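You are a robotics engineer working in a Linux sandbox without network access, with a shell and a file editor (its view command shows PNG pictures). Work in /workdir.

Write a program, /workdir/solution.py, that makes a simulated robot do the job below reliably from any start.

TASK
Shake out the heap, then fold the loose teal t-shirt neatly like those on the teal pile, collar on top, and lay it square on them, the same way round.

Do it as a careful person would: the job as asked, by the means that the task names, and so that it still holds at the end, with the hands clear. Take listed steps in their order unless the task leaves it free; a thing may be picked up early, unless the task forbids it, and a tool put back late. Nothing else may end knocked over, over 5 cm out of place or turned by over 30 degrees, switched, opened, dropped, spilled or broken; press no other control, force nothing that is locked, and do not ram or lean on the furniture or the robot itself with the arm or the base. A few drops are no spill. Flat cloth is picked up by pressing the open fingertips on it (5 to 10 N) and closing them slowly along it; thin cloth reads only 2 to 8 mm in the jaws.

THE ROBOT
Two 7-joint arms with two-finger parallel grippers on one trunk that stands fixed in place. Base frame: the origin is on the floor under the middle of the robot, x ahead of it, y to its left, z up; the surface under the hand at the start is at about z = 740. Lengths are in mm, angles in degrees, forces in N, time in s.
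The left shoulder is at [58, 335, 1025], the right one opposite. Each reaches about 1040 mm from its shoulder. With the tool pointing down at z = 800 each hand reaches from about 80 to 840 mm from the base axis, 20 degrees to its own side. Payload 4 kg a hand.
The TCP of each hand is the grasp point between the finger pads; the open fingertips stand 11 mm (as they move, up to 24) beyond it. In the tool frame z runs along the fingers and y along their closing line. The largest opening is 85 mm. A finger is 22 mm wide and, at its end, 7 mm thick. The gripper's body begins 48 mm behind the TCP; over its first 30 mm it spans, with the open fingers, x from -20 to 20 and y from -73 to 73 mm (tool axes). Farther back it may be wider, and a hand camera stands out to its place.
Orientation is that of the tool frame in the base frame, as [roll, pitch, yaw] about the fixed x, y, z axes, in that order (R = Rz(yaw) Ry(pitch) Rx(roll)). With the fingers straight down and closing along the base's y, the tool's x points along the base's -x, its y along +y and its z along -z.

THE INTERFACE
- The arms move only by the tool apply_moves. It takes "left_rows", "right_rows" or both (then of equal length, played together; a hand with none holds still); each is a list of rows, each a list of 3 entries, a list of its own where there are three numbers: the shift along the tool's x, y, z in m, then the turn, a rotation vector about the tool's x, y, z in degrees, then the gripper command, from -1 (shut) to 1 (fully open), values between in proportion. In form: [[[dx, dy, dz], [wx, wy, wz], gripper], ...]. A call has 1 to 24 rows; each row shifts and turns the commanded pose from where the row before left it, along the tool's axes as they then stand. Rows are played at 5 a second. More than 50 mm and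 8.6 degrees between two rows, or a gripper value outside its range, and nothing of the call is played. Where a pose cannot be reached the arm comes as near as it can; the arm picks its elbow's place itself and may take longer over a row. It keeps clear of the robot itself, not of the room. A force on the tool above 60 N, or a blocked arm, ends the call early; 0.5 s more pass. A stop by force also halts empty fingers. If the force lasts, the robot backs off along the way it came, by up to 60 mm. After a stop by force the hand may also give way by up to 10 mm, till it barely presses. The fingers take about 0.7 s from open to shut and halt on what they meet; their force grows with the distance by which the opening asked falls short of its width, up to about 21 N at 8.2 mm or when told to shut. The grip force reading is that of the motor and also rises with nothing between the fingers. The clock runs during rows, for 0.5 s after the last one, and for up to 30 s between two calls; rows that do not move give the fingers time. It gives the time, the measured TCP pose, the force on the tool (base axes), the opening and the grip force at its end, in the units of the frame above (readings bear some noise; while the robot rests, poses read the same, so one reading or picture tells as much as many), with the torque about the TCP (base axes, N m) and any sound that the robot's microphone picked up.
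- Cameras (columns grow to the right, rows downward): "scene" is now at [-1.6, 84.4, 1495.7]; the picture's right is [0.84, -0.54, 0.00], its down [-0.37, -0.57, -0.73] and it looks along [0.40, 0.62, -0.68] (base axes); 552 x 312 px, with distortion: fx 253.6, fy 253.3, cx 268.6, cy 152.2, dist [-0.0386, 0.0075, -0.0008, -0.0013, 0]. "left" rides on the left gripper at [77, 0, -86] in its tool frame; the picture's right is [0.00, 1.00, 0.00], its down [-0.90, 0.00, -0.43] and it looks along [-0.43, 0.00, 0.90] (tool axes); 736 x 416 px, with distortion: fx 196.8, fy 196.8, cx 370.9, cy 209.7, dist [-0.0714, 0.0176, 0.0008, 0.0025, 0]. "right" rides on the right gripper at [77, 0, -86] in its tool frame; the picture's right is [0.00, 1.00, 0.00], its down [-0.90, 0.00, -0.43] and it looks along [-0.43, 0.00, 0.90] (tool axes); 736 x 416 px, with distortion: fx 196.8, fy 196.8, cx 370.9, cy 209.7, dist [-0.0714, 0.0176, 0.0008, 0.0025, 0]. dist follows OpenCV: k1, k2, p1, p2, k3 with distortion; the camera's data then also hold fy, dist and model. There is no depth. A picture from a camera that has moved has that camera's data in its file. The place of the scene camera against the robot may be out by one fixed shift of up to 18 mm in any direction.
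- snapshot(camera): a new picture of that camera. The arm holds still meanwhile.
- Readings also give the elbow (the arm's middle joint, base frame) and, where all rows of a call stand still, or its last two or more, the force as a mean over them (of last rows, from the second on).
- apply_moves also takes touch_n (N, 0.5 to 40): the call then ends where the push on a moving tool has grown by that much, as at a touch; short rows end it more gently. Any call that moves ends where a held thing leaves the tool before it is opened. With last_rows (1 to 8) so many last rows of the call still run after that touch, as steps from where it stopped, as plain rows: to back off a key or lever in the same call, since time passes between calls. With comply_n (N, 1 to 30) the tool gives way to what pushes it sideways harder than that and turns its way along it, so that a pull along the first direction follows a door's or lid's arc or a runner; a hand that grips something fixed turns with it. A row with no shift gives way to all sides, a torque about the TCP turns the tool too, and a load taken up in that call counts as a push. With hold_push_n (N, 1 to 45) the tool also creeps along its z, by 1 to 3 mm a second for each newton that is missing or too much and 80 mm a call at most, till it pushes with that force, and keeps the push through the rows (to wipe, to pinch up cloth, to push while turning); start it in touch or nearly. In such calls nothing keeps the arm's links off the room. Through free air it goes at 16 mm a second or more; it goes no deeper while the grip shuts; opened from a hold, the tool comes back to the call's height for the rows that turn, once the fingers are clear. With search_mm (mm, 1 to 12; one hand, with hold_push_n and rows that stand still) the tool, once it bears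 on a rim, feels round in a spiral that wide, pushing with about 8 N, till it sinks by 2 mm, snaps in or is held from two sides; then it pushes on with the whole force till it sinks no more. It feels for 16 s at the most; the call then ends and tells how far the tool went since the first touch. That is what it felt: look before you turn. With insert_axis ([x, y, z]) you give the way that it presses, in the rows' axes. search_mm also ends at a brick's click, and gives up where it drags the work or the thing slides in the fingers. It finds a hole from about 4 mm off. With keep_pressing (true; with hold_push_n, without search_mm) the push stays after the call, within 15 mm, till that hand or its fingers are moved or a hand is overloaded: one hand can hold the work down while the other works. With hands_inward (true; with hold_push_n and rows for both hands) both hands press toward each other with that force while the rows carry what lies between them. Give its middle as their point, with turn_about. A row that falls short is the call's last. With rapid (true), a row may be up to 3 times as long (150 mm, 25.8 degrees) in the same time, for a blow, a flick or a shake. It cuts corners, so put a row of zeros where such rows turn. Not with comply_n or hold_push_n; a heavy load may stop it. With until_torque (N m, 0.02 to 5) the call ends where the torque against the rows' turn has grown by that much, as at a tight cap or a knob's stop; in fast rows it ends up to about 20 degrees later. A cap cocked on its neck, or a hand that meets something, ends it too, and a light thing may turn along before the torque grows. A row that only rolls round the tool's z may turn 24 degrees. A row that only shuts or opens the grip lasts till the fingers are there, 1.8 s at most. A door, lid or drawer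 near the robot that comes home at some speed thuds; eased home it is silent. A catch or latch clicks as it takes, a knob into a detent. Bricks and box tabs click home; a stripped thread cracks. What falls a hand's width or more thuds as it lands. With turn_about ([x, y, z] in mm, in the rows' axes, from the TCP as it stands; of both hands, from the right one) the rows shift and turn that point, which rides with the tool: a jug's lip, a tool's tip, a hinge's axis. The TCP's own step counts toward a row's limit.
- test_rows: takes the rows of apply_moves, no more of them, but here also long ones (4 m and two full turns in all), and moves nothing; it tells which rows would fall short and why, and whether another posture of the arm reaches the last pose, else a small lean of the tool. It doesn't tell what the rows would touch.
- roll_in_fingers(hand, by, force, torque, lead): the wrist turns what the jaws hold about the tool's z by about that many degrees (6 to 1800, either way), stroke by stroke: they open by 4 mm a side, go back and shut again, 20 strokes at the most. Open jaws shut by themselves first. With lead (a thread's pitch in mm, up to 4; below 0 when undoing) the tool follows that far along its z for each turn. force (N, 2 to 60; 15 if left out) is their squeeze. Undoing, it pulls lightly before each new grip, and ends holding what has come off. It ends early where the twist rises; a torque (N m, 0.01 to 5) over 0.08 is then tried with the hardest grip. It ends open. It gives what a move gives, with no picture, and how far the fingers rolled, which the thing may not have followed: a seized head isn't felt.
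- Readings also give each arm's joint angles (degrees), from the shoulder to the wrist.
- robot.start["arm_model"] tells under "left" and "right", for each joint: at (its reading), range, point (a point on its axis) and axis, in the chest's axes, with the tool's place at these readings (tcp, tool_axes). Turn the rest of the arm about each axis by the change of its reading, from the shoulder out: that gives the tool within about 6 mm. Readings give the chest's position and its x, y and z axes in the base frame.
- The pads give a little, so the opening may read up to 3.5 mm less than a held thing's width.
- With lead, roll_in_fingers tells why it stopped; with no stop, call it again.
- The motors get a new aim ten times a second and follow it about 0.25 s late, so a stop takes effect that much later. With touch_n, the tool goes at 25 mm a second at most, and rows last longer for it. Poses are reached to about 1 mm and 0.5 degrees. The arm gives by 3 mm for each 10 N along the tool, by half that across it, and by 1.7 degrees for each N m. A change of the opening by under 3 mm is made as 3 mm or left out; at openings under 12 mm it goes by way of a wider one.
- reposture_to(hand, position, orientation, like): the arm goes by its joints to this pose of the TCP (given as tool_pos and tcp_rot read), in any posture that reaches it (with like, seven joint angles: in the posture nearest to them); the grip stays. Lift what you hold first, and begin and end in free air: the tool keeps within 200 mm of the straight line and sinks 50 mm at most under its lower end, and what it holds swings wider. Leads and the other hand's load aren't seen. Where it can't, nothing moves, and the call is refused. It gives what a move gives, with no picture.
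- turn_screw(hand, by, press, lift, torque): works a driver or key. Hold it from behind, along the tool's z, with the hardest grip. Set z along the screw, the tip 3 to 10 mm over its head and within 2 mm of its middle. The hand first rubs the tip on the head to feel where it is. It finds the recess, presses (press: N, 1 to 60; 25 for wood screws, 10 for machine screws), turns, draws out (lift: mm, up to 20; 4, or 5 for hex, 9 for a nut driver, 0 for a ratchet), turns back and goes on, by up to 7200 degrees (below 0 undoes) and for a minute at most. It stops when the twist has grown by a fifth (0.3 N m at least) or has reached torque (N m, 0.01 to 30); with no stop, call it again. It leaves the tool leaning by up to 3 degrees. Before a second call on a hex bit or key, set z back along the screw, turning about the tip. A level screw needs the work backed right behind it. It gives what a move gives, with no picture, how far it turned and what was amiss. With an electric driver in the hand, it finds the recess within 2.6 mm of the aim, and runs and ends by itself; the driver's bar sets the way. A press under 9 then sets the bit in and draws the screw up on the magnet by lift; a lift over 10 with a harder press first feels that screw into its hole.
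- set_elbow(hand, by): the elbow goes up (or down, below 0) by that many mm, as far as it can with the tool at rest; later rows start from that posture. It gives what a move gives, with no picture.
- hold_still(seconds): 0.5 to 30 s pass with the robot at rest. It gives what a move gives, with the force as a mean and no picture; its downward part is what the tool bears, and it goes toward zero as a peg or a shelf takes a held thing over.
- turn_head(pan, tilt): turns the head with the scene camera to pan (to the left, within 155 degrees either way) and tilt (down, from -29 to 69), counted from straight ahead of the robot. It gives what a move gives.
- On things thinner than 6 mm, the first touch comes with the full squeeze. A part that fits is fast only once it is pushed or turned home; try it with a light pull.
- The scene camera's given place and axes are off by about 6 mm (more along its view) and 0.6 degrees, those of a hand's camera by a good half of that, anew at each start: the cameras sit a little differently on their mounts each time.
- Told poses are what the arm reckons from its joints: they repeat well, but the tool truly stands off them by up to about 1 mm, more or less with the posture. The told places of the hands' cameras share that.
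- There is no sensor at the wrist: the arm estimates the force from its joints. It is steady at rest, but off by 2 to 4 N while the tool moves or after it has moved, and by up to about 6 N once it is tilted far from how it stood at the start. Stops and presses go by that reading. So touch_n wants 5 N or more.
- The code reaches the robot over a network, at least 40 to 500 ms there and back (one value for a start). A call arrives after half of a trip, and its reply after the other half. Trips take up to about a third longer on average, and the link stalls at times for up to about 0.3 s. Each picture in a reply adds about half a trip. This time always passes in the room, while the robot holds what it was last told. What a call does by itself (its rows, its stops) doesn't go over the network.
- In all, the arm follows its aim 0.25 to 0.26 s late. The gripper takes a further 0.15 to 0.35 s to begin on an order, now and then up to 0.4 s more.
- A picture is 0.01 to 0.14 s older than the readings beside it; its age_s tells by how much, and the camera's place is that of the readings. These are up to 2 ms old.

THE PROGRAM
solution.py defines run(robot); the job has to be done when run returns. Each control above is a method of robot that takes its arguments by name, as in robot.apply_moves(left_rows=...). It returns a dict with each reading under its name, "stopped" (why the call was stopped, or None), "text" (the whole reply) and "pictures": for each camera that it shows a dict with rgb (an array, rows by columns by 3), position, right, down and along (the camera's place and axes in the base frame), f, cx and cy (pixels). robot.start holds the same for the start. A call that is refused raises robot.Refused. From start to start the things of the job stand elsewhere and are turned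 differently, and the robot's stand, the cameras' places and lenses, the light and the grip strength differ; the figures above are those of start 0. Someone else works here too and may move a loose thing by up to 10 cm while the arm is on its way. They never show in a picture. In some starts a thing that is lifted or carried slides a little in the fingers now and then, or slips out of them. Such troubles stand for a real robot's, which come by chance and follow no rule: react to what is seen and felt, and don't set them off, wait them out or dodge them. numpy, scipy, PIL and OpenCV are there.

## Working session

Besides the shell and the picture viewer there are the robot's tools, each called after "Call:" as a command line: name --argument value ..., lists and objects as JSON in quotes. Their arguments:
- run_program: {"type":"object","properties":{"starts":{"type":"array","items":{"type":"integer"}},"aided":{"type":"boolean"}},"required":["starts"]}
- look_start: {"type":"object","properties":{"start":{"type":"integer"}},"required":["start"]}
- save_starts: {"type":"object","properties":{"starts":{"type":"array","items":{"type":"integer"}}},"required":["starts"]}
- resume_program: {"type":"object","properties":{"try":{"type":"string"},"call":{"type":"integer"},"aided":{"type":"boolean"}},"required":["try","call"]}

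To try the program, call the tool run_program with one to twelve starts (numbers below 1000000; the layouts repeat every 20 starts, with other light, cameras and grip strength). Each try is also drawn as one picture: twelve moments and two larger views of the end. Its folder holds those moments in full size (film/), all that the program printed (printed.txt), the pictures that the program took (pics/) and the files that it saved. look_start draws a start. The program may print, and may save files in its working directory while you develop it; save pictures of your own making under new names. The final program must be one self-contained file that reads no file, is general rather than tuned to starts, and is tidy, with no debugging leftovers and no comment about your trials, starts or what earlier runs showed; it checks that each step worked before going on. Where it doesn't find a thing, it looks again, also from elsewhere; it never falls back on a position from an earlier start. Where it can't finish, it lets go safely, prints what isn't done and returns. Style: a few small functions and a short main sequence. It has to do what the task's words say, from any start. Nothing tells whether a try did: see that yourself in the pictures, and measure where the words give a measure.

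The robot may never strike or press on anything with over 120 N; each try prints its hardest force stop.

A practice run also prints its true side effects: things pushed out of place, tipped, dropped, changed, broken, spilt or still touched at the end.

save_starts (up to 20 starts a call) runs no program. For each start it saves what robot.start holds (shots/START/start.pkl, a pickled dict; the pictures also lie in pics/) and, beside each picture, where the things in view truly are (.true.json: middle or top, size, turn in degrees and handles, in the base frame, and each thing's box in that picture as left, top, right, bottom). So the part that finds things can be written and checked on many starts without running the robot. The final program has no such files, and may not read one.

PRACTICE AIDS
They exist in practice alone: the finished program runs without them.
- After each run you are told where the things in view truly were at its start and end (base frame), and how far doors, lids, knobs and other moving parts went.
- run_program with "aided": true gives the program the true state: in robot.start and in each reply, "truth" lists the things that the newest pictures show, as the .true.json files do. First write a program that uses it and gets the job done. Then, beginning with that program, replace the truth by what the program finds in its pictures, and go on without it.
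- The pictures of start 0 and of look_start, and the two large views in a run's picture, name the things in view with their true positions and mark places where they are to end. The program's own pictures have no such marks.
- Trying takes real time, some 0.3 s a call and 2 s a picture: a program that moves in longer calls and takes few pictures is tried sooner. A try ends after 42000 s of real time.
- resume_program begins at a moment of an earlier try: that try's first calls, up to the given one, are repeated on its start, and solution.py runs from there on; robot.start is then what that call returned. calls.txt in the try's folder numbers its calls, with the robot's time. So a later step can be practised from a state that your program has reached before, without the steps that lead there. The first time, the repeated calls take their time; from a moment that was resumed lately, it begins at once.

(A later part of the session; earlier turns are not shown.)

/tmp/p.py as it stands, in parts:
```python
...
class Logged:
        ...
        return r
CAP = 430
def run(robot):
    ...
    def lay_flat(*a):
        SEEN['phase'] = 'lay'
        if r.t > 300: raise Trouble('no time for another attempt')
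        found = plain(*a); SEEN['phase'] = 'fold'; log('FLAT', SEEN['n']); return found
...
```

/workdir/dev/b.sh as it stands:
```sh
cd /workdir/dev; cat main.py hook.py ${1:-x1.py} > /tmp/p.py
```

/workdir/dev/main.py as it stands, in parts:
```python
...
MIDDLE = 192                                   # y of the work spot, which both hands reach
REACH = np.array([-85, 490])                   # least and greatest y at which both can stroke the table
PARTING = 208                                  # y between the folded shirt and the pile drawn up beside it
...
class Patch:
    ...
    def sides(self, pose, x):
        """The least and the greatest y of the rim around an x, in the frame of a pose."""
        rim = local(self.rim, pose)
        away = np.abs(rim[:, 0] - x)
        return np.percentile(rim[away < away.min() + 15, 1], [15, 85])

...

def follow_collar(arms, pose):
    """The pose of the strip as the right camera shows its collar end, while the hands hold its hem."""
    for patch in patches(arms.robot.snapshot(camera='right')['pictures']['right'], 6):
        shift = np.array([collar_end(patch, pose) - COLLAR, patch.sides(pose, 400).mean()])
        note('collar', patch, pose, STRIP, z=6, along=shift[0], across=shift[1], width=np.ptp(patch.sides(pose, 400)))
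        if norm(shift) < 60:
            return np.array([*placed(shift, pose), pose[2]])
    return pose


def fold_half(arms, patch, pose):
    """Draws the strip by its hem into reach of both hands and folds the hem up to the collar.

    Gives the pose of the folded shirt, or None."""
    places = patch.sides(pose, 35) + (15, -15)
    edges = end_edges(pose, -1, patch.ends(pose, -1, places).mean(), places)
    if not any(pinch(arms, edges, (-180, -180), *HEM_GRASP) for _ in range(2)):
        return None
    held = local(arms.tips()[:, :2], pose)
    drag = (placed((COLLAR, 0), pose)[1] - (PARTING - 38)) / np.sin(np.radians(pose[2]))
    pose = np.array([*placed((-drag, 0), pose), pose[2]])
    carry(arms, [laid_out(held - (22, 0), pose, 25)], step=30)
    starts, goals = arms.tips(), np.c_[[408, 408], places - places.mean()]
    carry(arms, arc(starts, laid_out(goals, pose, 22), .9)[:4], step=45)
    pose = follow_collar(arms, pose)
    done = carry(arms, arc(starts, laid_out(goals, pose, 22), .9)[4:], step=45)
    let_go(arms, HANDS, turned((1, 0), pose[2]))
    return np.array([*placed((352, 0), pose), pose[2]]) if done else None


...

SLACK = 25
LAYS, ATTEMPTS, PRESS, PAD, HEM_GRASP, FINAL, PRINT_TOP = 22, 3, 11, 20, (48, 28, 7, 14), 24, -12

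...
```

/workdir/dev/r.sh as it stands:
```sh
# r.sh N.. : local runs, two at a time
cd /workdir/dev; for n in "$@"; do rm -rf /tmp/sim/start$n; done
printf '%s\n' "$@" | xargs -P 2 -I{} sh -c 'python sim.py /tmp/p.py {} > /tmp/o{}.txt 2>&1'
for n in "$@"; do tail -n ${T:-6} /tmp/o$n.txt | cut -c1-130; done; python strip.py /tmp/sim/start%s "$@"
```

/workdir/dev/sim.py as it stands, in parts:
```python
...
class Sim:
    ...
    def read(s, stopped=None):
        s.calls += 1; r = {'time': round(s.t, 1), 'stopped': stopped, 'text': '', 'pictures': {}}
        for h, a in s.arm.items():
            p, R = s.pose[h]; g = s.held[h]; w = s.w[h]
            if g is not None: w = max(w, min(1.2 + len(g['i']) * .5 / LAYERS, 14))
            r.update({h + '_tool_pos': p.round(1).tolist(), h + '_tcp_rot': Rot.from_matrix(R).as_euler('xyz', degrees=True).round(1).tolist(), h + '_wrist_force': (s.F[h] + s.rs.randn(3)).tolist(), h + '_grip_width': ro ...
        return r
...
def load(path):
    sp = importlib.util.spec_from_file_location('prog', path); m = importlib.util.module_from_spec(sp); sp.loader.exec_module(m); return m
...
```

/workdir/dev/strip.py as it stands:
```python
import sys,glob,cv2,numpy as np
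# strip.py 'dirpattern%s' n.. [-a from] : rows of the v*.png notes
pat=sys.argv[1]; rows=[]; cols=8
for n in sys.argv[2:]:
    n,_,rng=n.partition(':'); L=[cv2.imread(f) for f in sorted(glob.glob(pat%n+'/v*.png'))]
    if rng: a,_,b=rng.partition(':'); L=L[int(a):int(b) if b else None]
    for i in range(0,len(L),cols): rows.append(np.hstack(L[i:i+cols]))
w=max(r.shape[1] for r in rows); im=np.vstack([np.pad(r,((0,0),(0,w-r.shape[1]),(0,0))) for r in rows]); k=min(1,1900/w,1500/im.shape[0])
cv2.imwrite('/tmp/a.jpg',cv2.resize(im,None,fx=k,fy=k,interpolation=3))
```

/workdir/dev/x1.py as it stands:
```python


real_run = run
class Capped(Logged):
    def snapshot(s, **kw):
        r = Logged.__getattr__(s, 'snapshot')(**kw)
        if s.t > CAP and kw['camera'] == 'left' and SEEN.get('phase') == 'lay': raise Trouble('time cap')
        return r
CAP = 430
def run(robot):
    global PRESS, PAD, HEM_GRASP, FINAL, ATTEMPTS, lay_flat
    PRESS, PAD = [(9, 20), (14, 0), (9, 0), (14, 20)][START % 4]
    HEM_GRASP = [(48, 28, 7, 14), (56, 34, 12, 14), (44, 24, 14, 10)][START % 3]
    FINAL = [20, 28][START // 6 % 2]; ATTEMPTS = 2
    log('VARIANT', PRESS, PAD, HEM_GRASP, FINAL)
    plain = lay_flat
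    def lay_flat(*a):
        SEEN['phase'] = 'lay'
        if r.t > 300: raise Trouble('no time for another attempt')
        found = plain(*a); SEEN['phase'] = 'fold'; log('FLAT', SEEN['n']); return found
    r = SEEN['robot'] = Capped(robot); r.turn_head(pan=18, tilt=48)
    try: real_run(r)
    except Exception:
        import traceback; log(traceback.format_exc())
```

```bash
cd /workdir/dev; cat fin.py; K=.75 python fin.py 012 strip,packet,laid 13 17 19 20 21 23
```

```text
# fin.py RUN starts.. : rectified strip / packet / back views
import sys,re,tv,cv2,numpy as np
m=tv.m; run=sys.argv[1]; kinds=sys.argv[2].split(','); R=[]
for s in sys.argv[3:]:
    L=tv.lays(run,s); N=[l for l in open(f'/workdir/runs/{run}_start{s}/log.txt') if l.startswith('##') and not l.startswith(('## hold','## release'))]
    for kind in kinds:
        k=[i for i,e in enumerate(L) if e[1]==kind]
        if not k: continue
        e=L[k[-1]]; pose=np.array(list(map(float,N[k[-1]].split()[2:5]))); z={'strip':6,'lay':3,'packet':16,'work':38,'home':38}.get(kind,56); K=float(__import__('os').environ.get('K',1))
        box={'strip':(-25,495,-140,140),'lay':(-40,500,-290,290)}.get(kind,(-160,160,-150,150)); im=tv.crop(tv.load(e[2]),pose,z,K,box); im=np.clip(im*(122/np.median(im[im.min(2)>20])),0,255).astype(np.uint8)
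        O={'strip':m.STRIP,'lay':m.SHIRT}.get(kind,m.PACKET); px=lambda q:np.int32(np.c_[-box[2]-q[:,1],box[1]-q[:,0]]/K)
        for a,b in zip(O,np.roll(O,1,0)):
            for p in px(np.linspace(a,b,2+int(np.linalg.norm(a-b)/5))): im[p[1],p[0]]=255,60,60
        q=re.search(r"truth (\[.*?\]) neck (\S+ \S+)",e[3])
        if q:
            c=np.array([list(map(float,x.split()))[:2] for x in eval(q[1])+[q[2]]])
            for i,p in enumerate(px(m.local(c,pose))): cv2.circle(im,tuple(map(int,p)),2,[(255,160,0),(255,0,255),(255,255,255)][i//2],-1)
        cv2.putText(im,'%s %s'%(s,kind),(3,14),0,.5,(255,255,0)); R.append(im)
rows=[[]]
for im in R:
    if sum(i.shape[1] for i in rows[-1])+im.shape[1]>1910: rows.append([])
    rows[-1].append(im)
rows=[np.hstack([np.pad(i,((0,max(j.shape[0] for j in r)-i.shape[0]),(0,0),(0,0))) for i in r]) for r in rows]; w=max(r.shape[1] for r in rows)
cv2.imwrite('/tmp/a.jpg',np.vstack([np.pad(r,((0,0),(0,w-r.shape[1]),(0,0))) for r in rows])[...,::-1],[1,92])
```

View /tmp/a.jpg

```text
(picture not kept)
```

```bash
cd /workdir/dev; python - <<'E'
s=open('main.py').read()
s=s.replace("np.c_[[408, 408], places","np.c_[[HEM_GOAL] * 2, places").replace("SLACK = 25\n","SLACK, HEM_GOAL = 25, 408\n")
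open('main.py','w').write(s)
s=open('x1.py').read()
s=s.replace("ATTEMPTS, lay_flat\n","ATTEMPTS, lay_flat, HEM_GOAL\n    if os.environ.get('LAYERS'): HEM_GOAL = 440\n")
open('x1.py','w').write(s)
E
sh b.sh; FLAT=1 LAYERS=1 T=5 sh r.sh 28 29; for n in 28 29; do grep -E '^##|FLAT|Trace|Error' /tmp/sim/start$n/log.txt | grep -v release | cut -c1-150 | head -14; echo; done; python strip.py /tmp/sim/start%s 28:4:12 29:4:12
```

```text
  !! singularright t 255 call 135 [58. 57. -2. 80. -7. 12. 12.]
  !! singularright t 305 call 161 [ 35.  13.  15. 130. -16.   9.  -7.]
  !! singularright t 312 call 165 [  2.  34. -16. 133.  -5.  -8. -10.]
Not done: the shirt does not lie neatly on the pile
== start 28 sim 328 awake 138 real 54
  !! singularright t 294 call 150 [57. 56. -3. 74. -9.  6. 13.]
  !! singularright t 328 call 166 [ 60.  57.  -1.  72. -15.   7.  17.]
  !! singularright t 376 call 193 [ 41.  34.   2. 120. -25.  11. -28.]
Not done: the shirt does not lie neatly on the pile
== start 29 sim 457 awake 188 real 74
## pile 511 829 -31  z=33.00 error=31.97
## lay 552 -26 88  score=0.90 out=4.00 short=2.00 yoke=-2.00 area=172031.25 up=0.00
FLAT 2
## side 552 -26 88  z=5.00
## side 552 -26 88  z=5.00
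## strip 569 -33 92  z=5.00 out=10.00 width=218.05 hemwidth=210.46 hem=4.76
## collar 578 -294 92  z=6.00 along=-16.07 across=26.32 width=220.31
## packet 557 51 96  z=12.00 out=40.79 length=240.50 width=242.49
## pile 504 826 -27  z=33.00 error=18.38
## pile 460 350 16  z=33.00 error=16.39
## packet 556 51 96  z=12.00 out=37.58 length=238.41 width=238.95
## laid 460 350 16  z=55.00 out=51.99 area=1556.25 top=78.66 middle=-102.87
## lay 547 317 -127  score=0.28 out=19.58 short=243.78 yoke=243.78 area=79581.25 up=0.00
## hold tip  ['680 222'] score=0.31

## pile 478 805 -14  z=33.00 error=28.79
## lay 557 -21 94  score=0.82 out=4.00 short=4.00 yoke=4.00 area=169537.50 up=0.00
FLAT 2
## side 557 -21 94  z=5.00
## side 557 -21 94  z=5.00
## strip 573 -31 97  z=5.00 out=14.00 width=225.96 hemwidth=201.11 hem=7.35
## collar 606 -290 97  z=6.00 along=-28.47 across=5.93 width=219.71
## packet 547 41 98  z=12.00 out=46.79 length=236.53 width=251.38
## pile 475 802 -11  z=33.00 error=20.39
## pile 464 353 9  z=33.00 error=19.19
## packet 548 43 98  z=12.00 out=49.58 length=237.06 width=254.49
## laid 464 353 9  z=55.00 out=120.79 area=31.25 top=14.32 middle=-166.30
## lay 559 214 -152  score=0.24 out=10.00 short=235.39 yoke=235.39 area=45893.75 up=0.00
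## hold tip  ['638 70'] score=0.38
```

View /tmp/a.jpg

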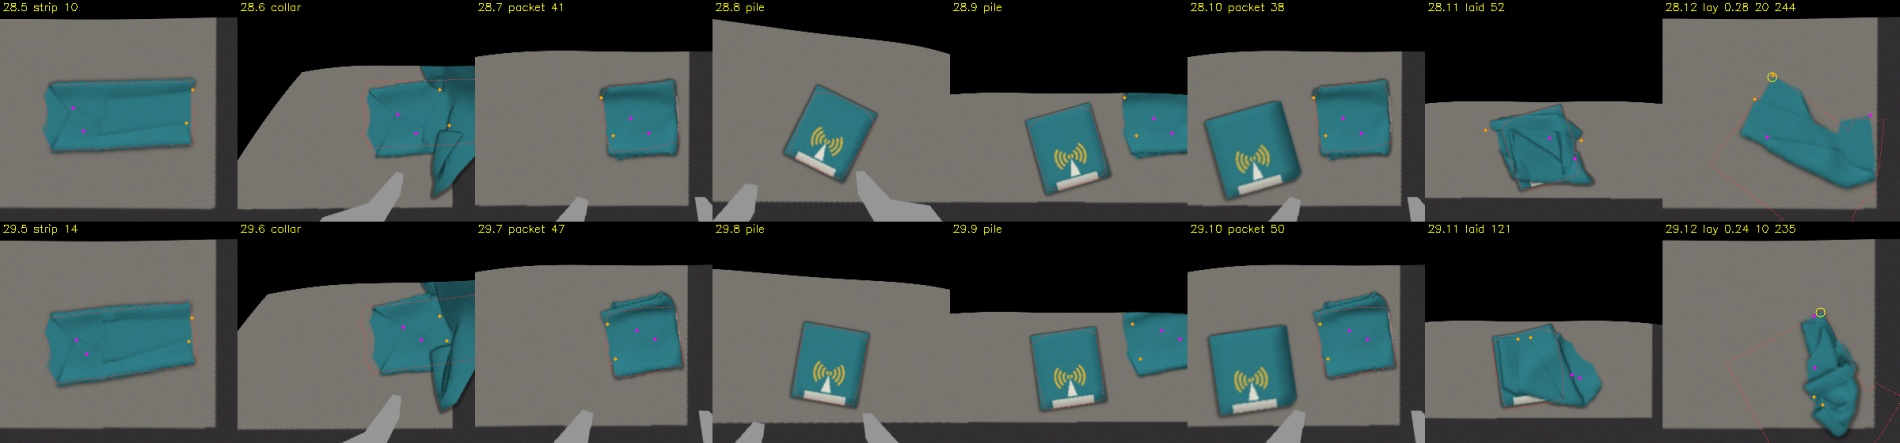

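```bash
cd /workdir/dev; grep -n -A14 '## packet' /tmp/sim/start28/log.txt | sed -n '22,44p' | cut -c1-200; cat > x3.py <<'E'


real_run = run
def run(robot):
    global ATTEMPTS, HEM_GOAL
    ATTEMPTS = 1; HEM_GOAL = 440
    r = SEEN['robot'] = Logged(robot); real_run(r)
E
sh b.sh x3.py; FILM=0.5 T0=85 FLAT=1 LAYERS=1 python sim.py /tmp/p.py 28
```

```text
68-c53  8 real 1 dt 2.9 t 92 | L 638 -57 980 F 2 0 1 w 9.7 q 24 47 -2 52 -20 68 -33 | R 493 -85 982 F -1 0 1 w 4.7 q 33 20 8 95 -9 53 -16 
69-c54  18 real 1 dt 4.3 t 96 | L 295 380 1019 F -1 1 2 w 9.7 q 4 18 28 102 -8 95 -86 | R 322 234 1023 F 0 0 0 w 4.7 q 59 42 -15 51 10 82 34 
70-c55  14 real 1 dt 3.5 t 99 | L 518 443 825 F -1 -1 1 w 9.7 q 0 39 24 99 -24 49 -77 | R 551 295 823 F -2 -1 0 w 4.7 q 47 62 -11 52 15 40 45 
71-c56 snap truth ['509 445 829', '542 302 802', '478 314 785', '424 240 782'] neck 400 393 810 open 0 top None 
72-## release  ['518 442', '558 303', '96 27'] h=60.85
73-c57  8 real 1 dt 2.6 t 102 | L 568 527 947 F 1 -1 -1 w 48.0 q -8 38 27 73 -20 74 -77 | R 601 240 945 F 1 1 1 w 48.0 q 41 52 -13 51 14 48 51 
74-c58  10 real 0 dt 2.7 t 105 | L 427 350 1080 F -1 2 0 w 85.0 q -1 15 3 83 0 92 4 | R 520 -130 981 F 1 0 0 w 85.0 q 29 29 9 80 -4 71 -20 
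75-c59 snap truth ['514 524 748', '480 222 758', '488 321 785', '424 240 782'] neck 397 391 810 open 0 top None 
--
221:## packet 568 65 82  z=12.00 out=98.00 length=241.48 width=310.22
222-## release  ['470 64', '520 -266', '0 0'] h=330.02
223-c175  8 real 0 dt 3.0 t 328 | L 469 134 1216 F 1 1 0 w 48.0 q 15 22 -19 49 8 108 -31 | R 520 -336 1116 F -1 0 0 w 48.0 q -12 21 -18 68 6 92 -5 
  !! shelf t 11 call 6 right [ 715. -189. 1187.]
  !! singularright t 44 call 24 [ 44.  40.  11. 113. -23.  12. -10.]
Not done: the shirt does not lie neatly on the pile
== start 28 sim 130 awake 41 real 18
```

View /tmp/sim/28.jpg

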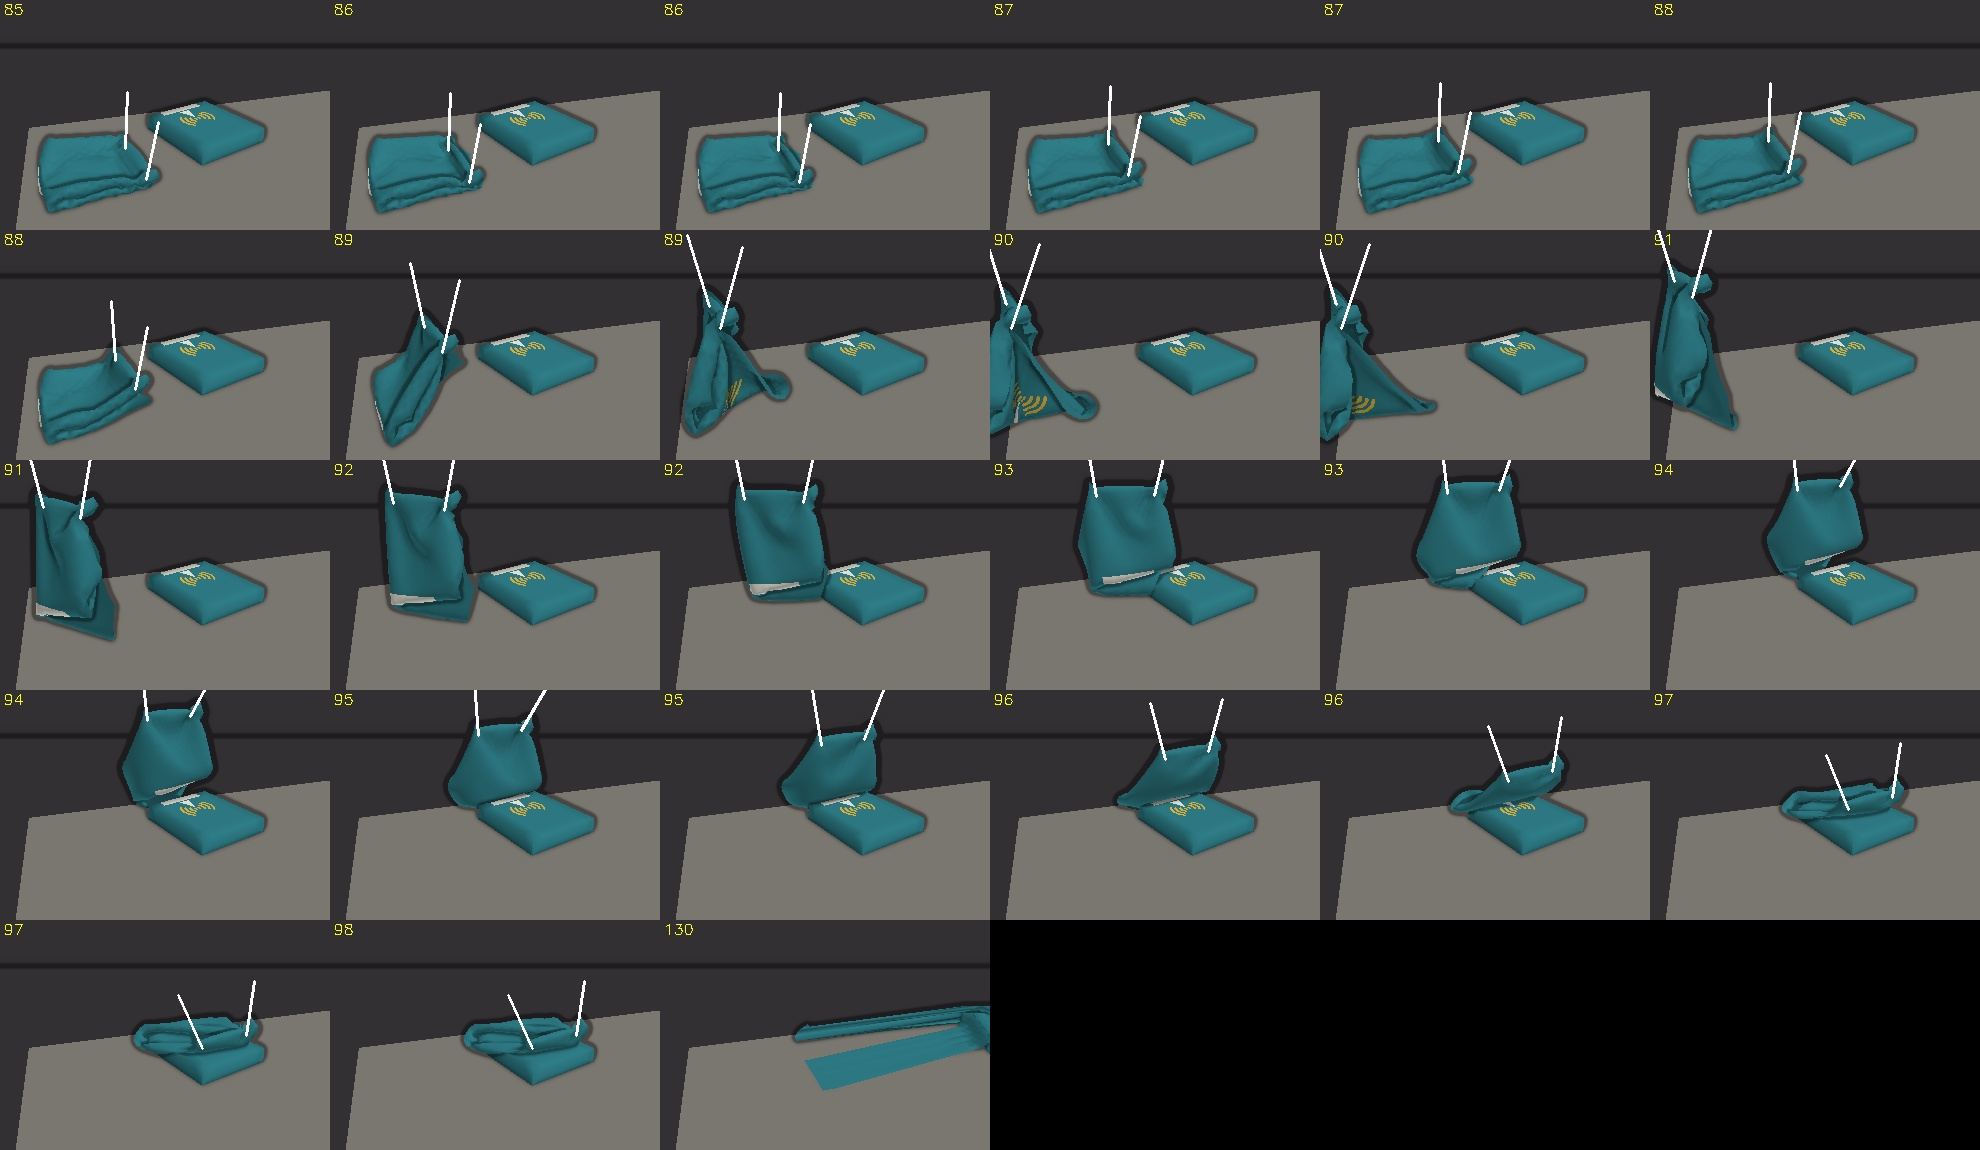

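```bash
cd /workdir/dev; grep -n "def put_on_pile" -A12 main_r012.py | cut -c1-170; grep -n "def end_edges" -A8 main_r012.py | cut -c1-170; for n in 13 14 15 17 19 20 21 23; do echo "-- $n"; awk '/## work/{f=1} f&&/^c[0-9]+  /{c++; if(c>=3&&c<=5)print} c>=5{exit}' ../runs/012_start$n/log.txt | sed -E 's/real.* t [0-9]+//; s/q( -?[0-9]+){7}//g' | cut -c1-210; awk '/## work/{print p; exit} /truth/{p=$0}' ../runs/012_start$n/log.txt | cut -c1-110; done
```

```text
658:def put_on_pile(arms, patch, pose, pile, across, collar):
659-    """Lifts the folded shirt by its open end and lays it on the pile, fold first and turned over."""
660-    if not pinch(arms, end_edges(patch, pose, 1, (-across, across), local(collar, pose)[0]), (-180, -180), *GRASP):
661-        return False
662-    peek('left', 'right')
663-    held, fold = local(arms.tips()[:, :2], pose), local(patch.rim, pose)[:, 0].min()
664-    hang, span = held[:, 0].mean() - fold, norm(held[0] - held[1])
665-    carry(arms, [laid_out(held - (hang * (1 - np.cos(a)), 0), pose, 25 + hang * np.sin(a))
666-                 for a in np.radians([20, 45, 70, 90])], step=45)
667-    top = PILE_HEIGHT + hang + 30
668-    here = np.array([*placed((fold, 0), pose), pose[2] - 180, top, span])
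669-    there = np.array([*placed((-LENGTH / 2 - 25, 0), pile), pile[2], top, span])
670-    carry(arms, [bar(*step) for step in np.linspace(here, there, 5)], step=45)
604:def end_edges(patch, pose, way, places, limit=np.inf):
605-    """The (edge, inward) at some y on the hem end (way -1) or the collar end (1) of a folded shirt."""
606-    rim = local(patch.rim, pose)
607-    ends = [rim[np.argmax(way * rim[:, 0] - 10 * np.maximum(np.abs(rim[:, 1] - y) - 5, 0)), 0] for y in places]
608-    return [(placed((min(np.mean(ends), limit), y), pose), turned((-way, 0), pose[2])) for y in places]
609-
610-
611-def fold_half(arms, patch, pose):
612-    """Draws the strip by its hem into reach of both hands and folds the hem up to the collar.
-- 13
c112  7  | L 596 109 773 F -1 2 8 w 7.6  | R 467 140 772 F 1 2 3 w 5.6  
c113  1  | L 595 111 793 F 0 0 1 w 7.3  | R 466 139 795 F 1 2 0 w 5.3  
c116  8  | L 556 -60 968 F -1 1 1 w 7.3  | R 423 -41 968 F 2 0 0 w 5.3  
c109 snap truth ['586 136 755', '546 134 754', '567 69 750', '517 97 748'] neck 554 172 742 open 0.27 top 786.
-- 14
c110  7  | L 611 107 773 F 0 6 5 w 8.0  | R 459 144 773 F -1 3 5 w 6.1  
c111  1  | L 608 104 793 F -1 1 -1 w 7.7  | R 459 143 796 F -1 1 1 w 5.8  
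c114  8  | L 568 -53 957 F 0 2 -1 w 7.0  | R 416 -23 956 F 0 2 0 w 5.8  
c107 snap truth ['561 180 746', '492 198 746', '554 59 759', '499 83 757'] neck 560 165 742 open 0.26 top 785.
-- 15
c166  7  | L 596 96 772 F 1 3 5 w 6.1  | R 445 148 773 F 2 2 6 w 6.4  
c167  1  | L 595 94 794 F 0 2 -1 w 6.1  | R 445 147 794 F 1 -2 1 w 6.1  
c170  8  | L 539 -64 956 F -1 1 0 w 6.1  | R 387 -17 959 F 0 0 1 w 6.1  
c163 snap truth ['594 137 749', '463 157 753', '502 79 751', '482 28 765'] neck 502 157 741 open 0.25 top 783.
-- 17
c113  7  | L 604 115 772 F -1 1 8 w 6.0  | R 445 142 772 F 1 0 5 w 5.6  
c114  1  | L 602 114 793 F -1 -1 2 w 6.0  | R 445 141 795 F 0 -1 2 w 5.6  
c117  8  | L 571 -60 968 F -3 -2 2 w 6.0  | R 417 -40 968 F 0 -2 1 w 5.6  
c110 snap truth ['563 136 751', '527 165 744', '553 98 755', '529 76 758'] neck 533 185 742 open 0.29 top 785.
-- 19
c124  7  | L 658 129 773 F 1 3 8 w 5.9  | R 497 147 773 F -2 4 5 w 6.4  
c125  1  | L 656 127 793 F -1 -1 1 w 4.0  | R 498 144 795 F -2 0 -1 w 5.9  
c128  9  | L 636 -53 977 F 2 -2 0 w 4.0  | R 479 -51 978 F -1 1 0 w 5.9  
c121 snap truth ['661 135 754', '557 159 746', '601 92 767', '566 43 756'] neck 573 182 744 open 0.27 top 783.
-- 20
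c161  7  | L 619 133 771 F 0 4 3 w 7.2  | R 459 137 773 F 2 2 7 w 6.8  
c162  1  | L 620 133 793 F 0 0 1 w 6.8  | R 459 136 796 F 0 1 0 w 6.4  
c165  8  | L 615 -50 976 F 0 0 -2 w 6.8  | R 458 -58 976 F 0 1 0 w 6.4  
c158 snap truth ['592 156 754', '494 162 748', '540 104 764', '550 93 747'] neck 538 186 742 open 0.28 top 788
-- 21
c156  7  | L 629 130 772 F 1 -3 5 w 9.9  | R 468 135 770 F 4 2 4 w 7.0  
c157  1  | L 629 134 794 F -1 -1 0 w 7.7  | R 468 135 794 F 2 0 0 w 7.0  
c160  8  | L 624 -50 979 F 0 -1 0 w 7.7  | R 467 -60 980 F 1 0 -2 w 7.0  
c153 snap truth ['601 142 758', '532 145 754', '566 118 762', '624 61 756'] neck 569 188 742 open 0.27 top 786
-- 23
c174  7  | L 617 136 772 F -1 4 6 w 6.5  | R 455 135 771 F 1 2 2 w 6.8  
c175  1  | L 616 133 794 F -2 0 -1 w 6.0  | R 454 134 795 F -1 -1 -1 w 6.8  
c178  8  | L 612 -45 971 F 1 -1 -1 w 6.0  | R 453 -53 972 F -1 -1 -2 w 6.5  
c171 snap truth ['584 157 754', '518 169 744', '565 98 759', '504 52 750'] neck 527 181 742 open 0.27 top 778.
```

```bash
cd /workdir/dev; ls ../runs/012_start21 ../runs/012_start21/film | head -40; for n in 13 17 19 20 21 23; do grep truth ../runs/012_start$n/log.txt | tail -1 | cut -c1-220; done; f=$(ls ../runs/012_start21/pics/*.true.json 2>/dev/null | tail -1); echo $f; [ -n "$f" ] && python -c "
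import json,sys
for t in json.load(open('$f'))['things']:
    if 'teal' in t['name']: print(t)"
```

```text
../runs/012_start21:
calls.txt
film
film.png
log.txt
pics
printed.txt
solution.py
v01.png
v02.png
v03.png
v04.png
v05.png
v06.png
v07.png
v08.png
v09.png
v10.png
v11.png
v12.png
v13.png
v14.png
v15.png
v16.png
v17.png
v18.png
v19.png
v20.png
v21.png

../runs/012_start21/film:
00_0s.png
01_25s.png
02_47s.png
03_71s.png
04_96s.png
05_125s.png
06_149s.png
07_192s.png
08_242s.png
c130 snap truth ['579 807 795', '556 772 798', '483 814 794', '489 748 799'] neck 581 777 804 open 0.25 top 828.0 pile 471 781 771 -7.0 pile 479 769 750 -7.0 
c131 snap truth ['521 752 789', '541 722 797', '452 757 792', '428 736 793'] neck 546 721 805 open 0.27 top 827.0 pile 449 722 771 1.0 pile 457 720 750 -1.0 
c141 snap truth ['503 824 795', '528 724 794', '422 759 789', '368 743 791'] neck 533 738 795 open 0.26 top 823.0 pile 433 738 771 5.0 pile 445 732 750 5.0 
c178 snap truth ['537 932 801', '578 849 807', '499 852 788', '479 857 810'] neck 570 885 817 open 0.26 top 830.0 pile 479 846 771 24.0 pile 489 849 750 23.0 
c173 snap truth ['566 834 793', '539 785 791', '504 813 788', '487 887 799'] neck 577 804 789 open 0.26 top 820.0 pile 450 818 771 -13.0 pile 458 809 750 -14.0 
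c192 snap truth ['529 914 802', '566 876 805', '468 882 794', '448 804 804'] neck 558 866 801 open 0.26 top 819.0 pile 466 847 771 19.0 pile 479 844 750 19.0 
```

```bash
cd /workdir/dev; sed -i 's/SLACK, HEM_GOAL = 25, 408/SLACK, HEM_GOAL = 20, 414/; s/REACH = np.array(\[-85, 490\]) /REACH = np.array([-60, 485]) /' main.py
sed -i "s/^CAP = 430/CAP = 410/; s/if r.t > 300/if r.t > 280/; s/HEM_GOAL = 440/HEM_GOAL = 426/" x1.py
sh b.sh; cp /tmp/p.py ../solution.py; cp main.py main_r013.py; cp x1.py x1_r013.py; LAYERS=1 T=3 sh r.sh 30 31; grep -c Traceback /tmp/sim/start3[01]/log.txt; grep -h '## laid' /tmp/sim/start3[01]/log.txt
```

```text
Not done: the shirt does not lie neatly on the pile
== start 30 sim 257 awake 131 real 50
  !! arms t 281 call 141 10 0 1 [705. 388. 900.] [385. 252. 894.]
Not done: the shirt does not lie neatly on the pile
== start 31 sim 371 awake 197 real 74
/tmp/sim/start30/log.txt:0
/tmp/sim/start31/log.txt:0
```

```bash
cd /workdir/dev; for n in 30 31; do grep -E '^## (strip|collar|packet|pile)|FLAT|Trace|Error' /tmp/sim/start$n/log.txt | cut -c1-130; echo; done; grep -B4 -A2 '^c141 ' /tmp/sim/start31/log.txt | cut -c1-190; python strip.py /tmp/sim/start%s 30 31
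```

```text
## pile 452 858 -12  z=33.00 error=38.00
FLAT 7
## strip 582 -36 91  z=5.00 out=52.00 width=245.25 hemwidth=280.30 hem=3.73
FLAT 14
## strip 561 -11 82  z=5.00 out=110.00 width=392.04 hemwidth=301.16 hem=4.38

## pile 475 805 -2  z=33.00 error=30.79
FLAT 8
## strip 571 35 85  z=5.00 out=40.00 width=221.09 hemwidth=262.27 hem=7.14
## collar 542 -292 85  z=6.00 along=-25.04 across=31.51 width=199.13
## packet 590 36 91  z=12.00 out=96.00 length=252.69 width=306.65
FLAT 20
## strip 561 -9 93  z=5.00 out=21.58 width=220.55 hemwidth=230.08 hem=6.10
## collar 574 -294 93  z=6.00 along=-21.91 across=7.62 width=216.05
## packet 531 44 94  z=12.00 out=65.58 length=243.60 width=274.06

## hold side -1  ['695 402', '351 329'] score=0.58 shrink=1.00 cost=49.95
c138  11 real 0 dt 3.2 t 276 | L 689 399 798 F 0 2 1 w 42.0 q -14 46 -4 95 -37 16 60 | R 342 322 797 F -2 0 -2 w 42.0 q 72 66 8 41 0 68 -58 
c139  3 real 0 dt 1.3 t 277 | L 688 399 768 F -2 1 -1 w 42.0 q -16 50 -7 96 -37 12 62 | R 343 322 766 F -1 0 0 w 42.0 q 72 68 8 41 0 66 -58 
c140  7 real 1 dt 2.1 t 279 | L 683 379 767 F 0 0 2 w 1.7 q -15 49 -7 98 -38 10 62 | R 347 304 766 F 0 0 -2 w 2.2 q 71 68 7 41 0 69 -57 
c141  1 real 0 dt 0.9 t 280 | L 682 379 792 F 1 -1 1 w 1.7 q -13 46 -4 98 -38 13 60 | R 347 304 791 F 0 1 -1 w 2.2 q 71 66 7 42 0 70 -57 
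c142  12 real 1 dt 3.5 t 283 | L 704 369 1289 F -1 1 -1 w 1.7 q 20 24 47 50 -28 73 -47 | R 705 6 1247 F 0 1 0 w 2.2 q 22 28 -11 50 8 56 58 
c143  8 real 0 dt 2.3 t 286 | L 705 369 1289 F 0 -2 0 w 1.7 q 20 24 46 50 -28 73 -47 | R 705 6 1247 F -1 0 -1 w 2.2 q 22 28 -11 50 7 56 58 
```

View /tmp/a.jpg

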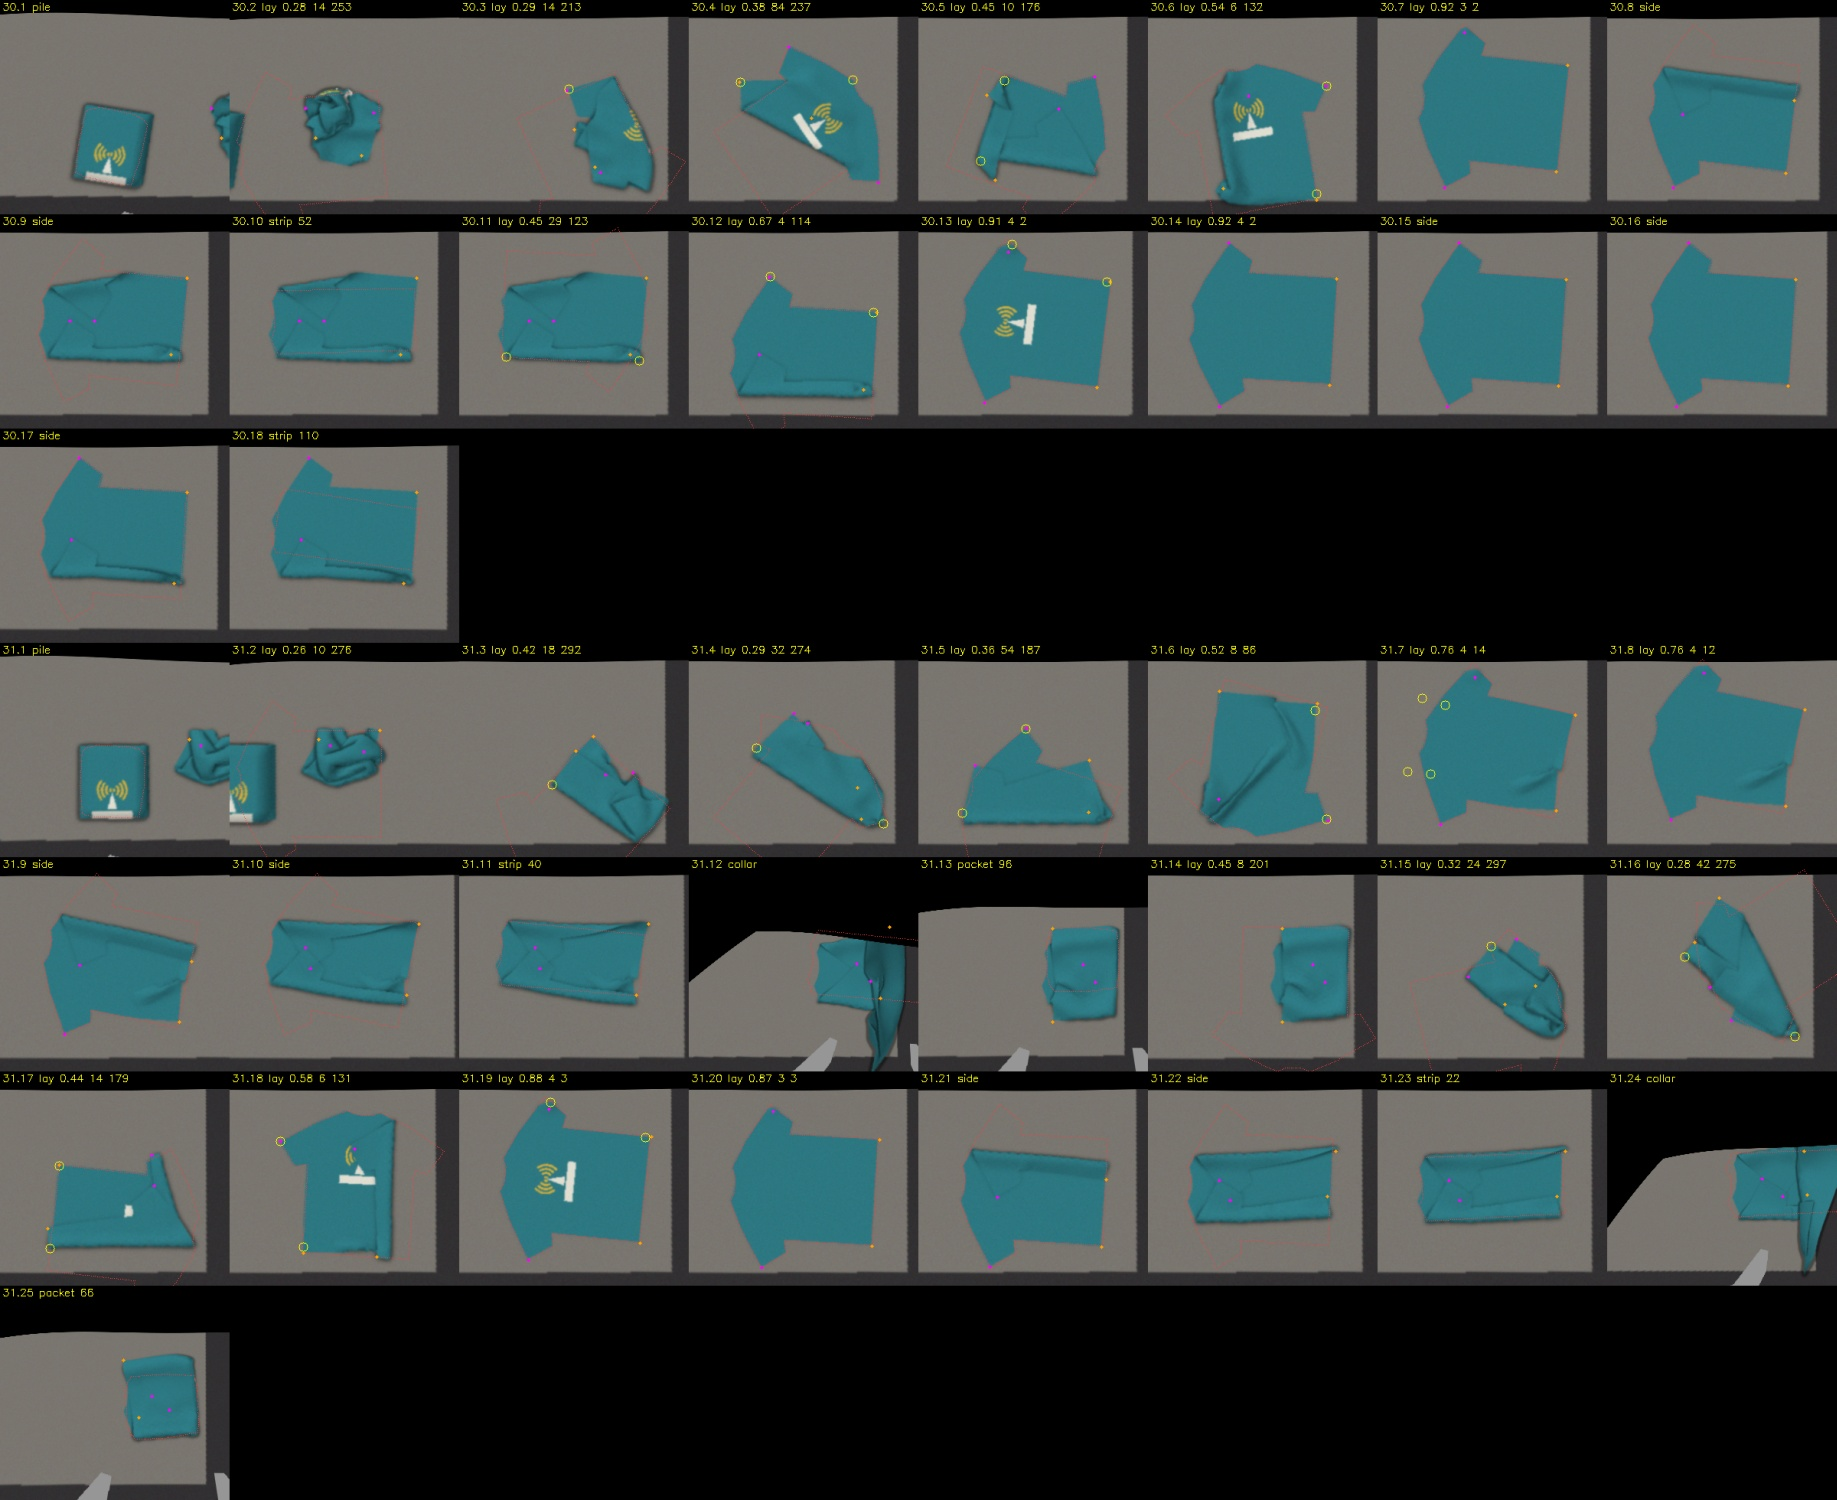

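```bash
cd /workdir/dev; awk '/FLAT 14/{f=1} f{print; c++} c>12{exit}' /tmp/sim/start30/log.txt | cut -c1-200; cat /tmp/o30.txt | cut -c1-150
python - <<'E'
s=open('main.py').read()
s=s.replace("def follow_collar(arms, pose):","def follow_collar(arms, pose, near_side):")
s=s.replace("patch.sides(pose, 400).mean()])","patch.sides(pose, 400)[1] - near_side])")
s=s.replace("pose = follow_collar(arms, pose)","pose = follow_collar(arms, pose, near_side)")
s=s.replace("    places = patch.sides(pose, 35) + (15, -15)\n","    places, near_side = patch.sides(pose, 35) + (15, -15), patch.sides(pose, 400)[1]\n")
open('main.py','w').write(s)
E
```

```text
FLAT 14
c108  12 real 0 dt 3.4 t 218 | L 812 322 798 F 1 0 2 w 42.0 q 15 69 9 43 25 61 -84 | R 708 -1 798 F 1 0 0 w 42.0 q 21 66 -1 44 -15 64 67 
c109  3 real 0 dt 1.3 t 219 | L 812 322 768 F 2 0 1 w 42.0 q 15 72 9 42 25 59 -85 | R 707 -1 767 F 1 -2 0 w 42.0 q 21 68 -1 44 -15 61 68 
c110  7 real 0 dt 2.1 t 221 | L 796 330 767 F -1 0 1 w 0.0 q 15 71 9 44 25 61 -84 | R 688 2 767 F 0 1 1 w 2.2 q 22 68 0 45 -15 64 67 
c111  1 real 0 dt 0.9 t 222 | L 796 330 792 F 1 -1 0 w 0.0 q 15 69 9 44 25 62 -83 | R 688 2 792 F 1 0 1 w 2.2 q 22 66 0 44 -15 66 66 
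## release  ['801 342', '687 8', '0 0'] h=30.94
c112  8 real 0 dt 2.3 t 225 | L 796 402 913 F 0 1 1 w 48.0 q 10 56 9 51 27 61 -78 | R 688 -67 914 F 1 -2 1 w 48.0 q 17 56 0 42 -14 79 68 
c113  8 real 0 dt 2.3 t 227 | L 479 230 1250 F -1 -1 0 w 85.0 q 3 18 -17 48 6 110 -17 | R 520 -130 980 F -1 -1 0 w 85.0 q 38 30 24 81 -12 72 -13 
c114 snap truth ['711 -9 741', '364 16 741', '830 342 741', '296 379 741'] neck 570 461 741 open 0 top None 
## side 543 1 86  z=5.00
c115  12 real 0 dt 3.4 t 230 | L 812 320 798 F 0 -1 1 w 42.0 q 16 69 9 43 26 61 -84 | R 707 0 797 F 0 0 2 w 42.0 q 20 66 -1 44 -14 64 67 
c116  3 real 0 dt 1.3 t 232 | L 812 320 768 F -1 -1 -2 w 42.0 q 16 72 9 42 26 59 -86 | R 707 -1 767 F 0 0 -1 w 42.0 q 20 68 -1 44 -15 61 68 
c117  7 real 0 dt 2.1 t 234 | L 796 328 767 F 0 1 3 w 0.0 q 15 71 8 44 26 61 -84 | R 688 2 767 F 0 0 4 w 1.7 q 22 68 -1 44 -14 64 67 
Not done: the shirt does not lie neatly on the pile
== start 30 sim 257 awake 131 real 50
```

```bash
cd /workdir/dev; sh b.sh; FLAT=1 LAYERS=1 T=1 sh r.sh 33 34; grep -h -E 'Traceback|## (collar|laid)' /tmp/sim/start3[34]/log.txt; cp /tmp/p.py ../solution.py; cp main.py main_r013.py
```

```text
== start 33 sim 273 awake 129 real 43
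== start 34 sim 298 awake 155 real 52
## collar 633 -291 96  z=6.00 along=-26.52 across=27.36 width=207.84
## collar 560 -294 92  z=6.00 along=-31.88 across=24.17 width=220.05
## collar 577 -294 91  z=6.00 along=-24.55 across=-2.39 width=224.96
## collar 548 -294 91  z=6.00 along=-39.37 across=-11.79 width=225.17
```

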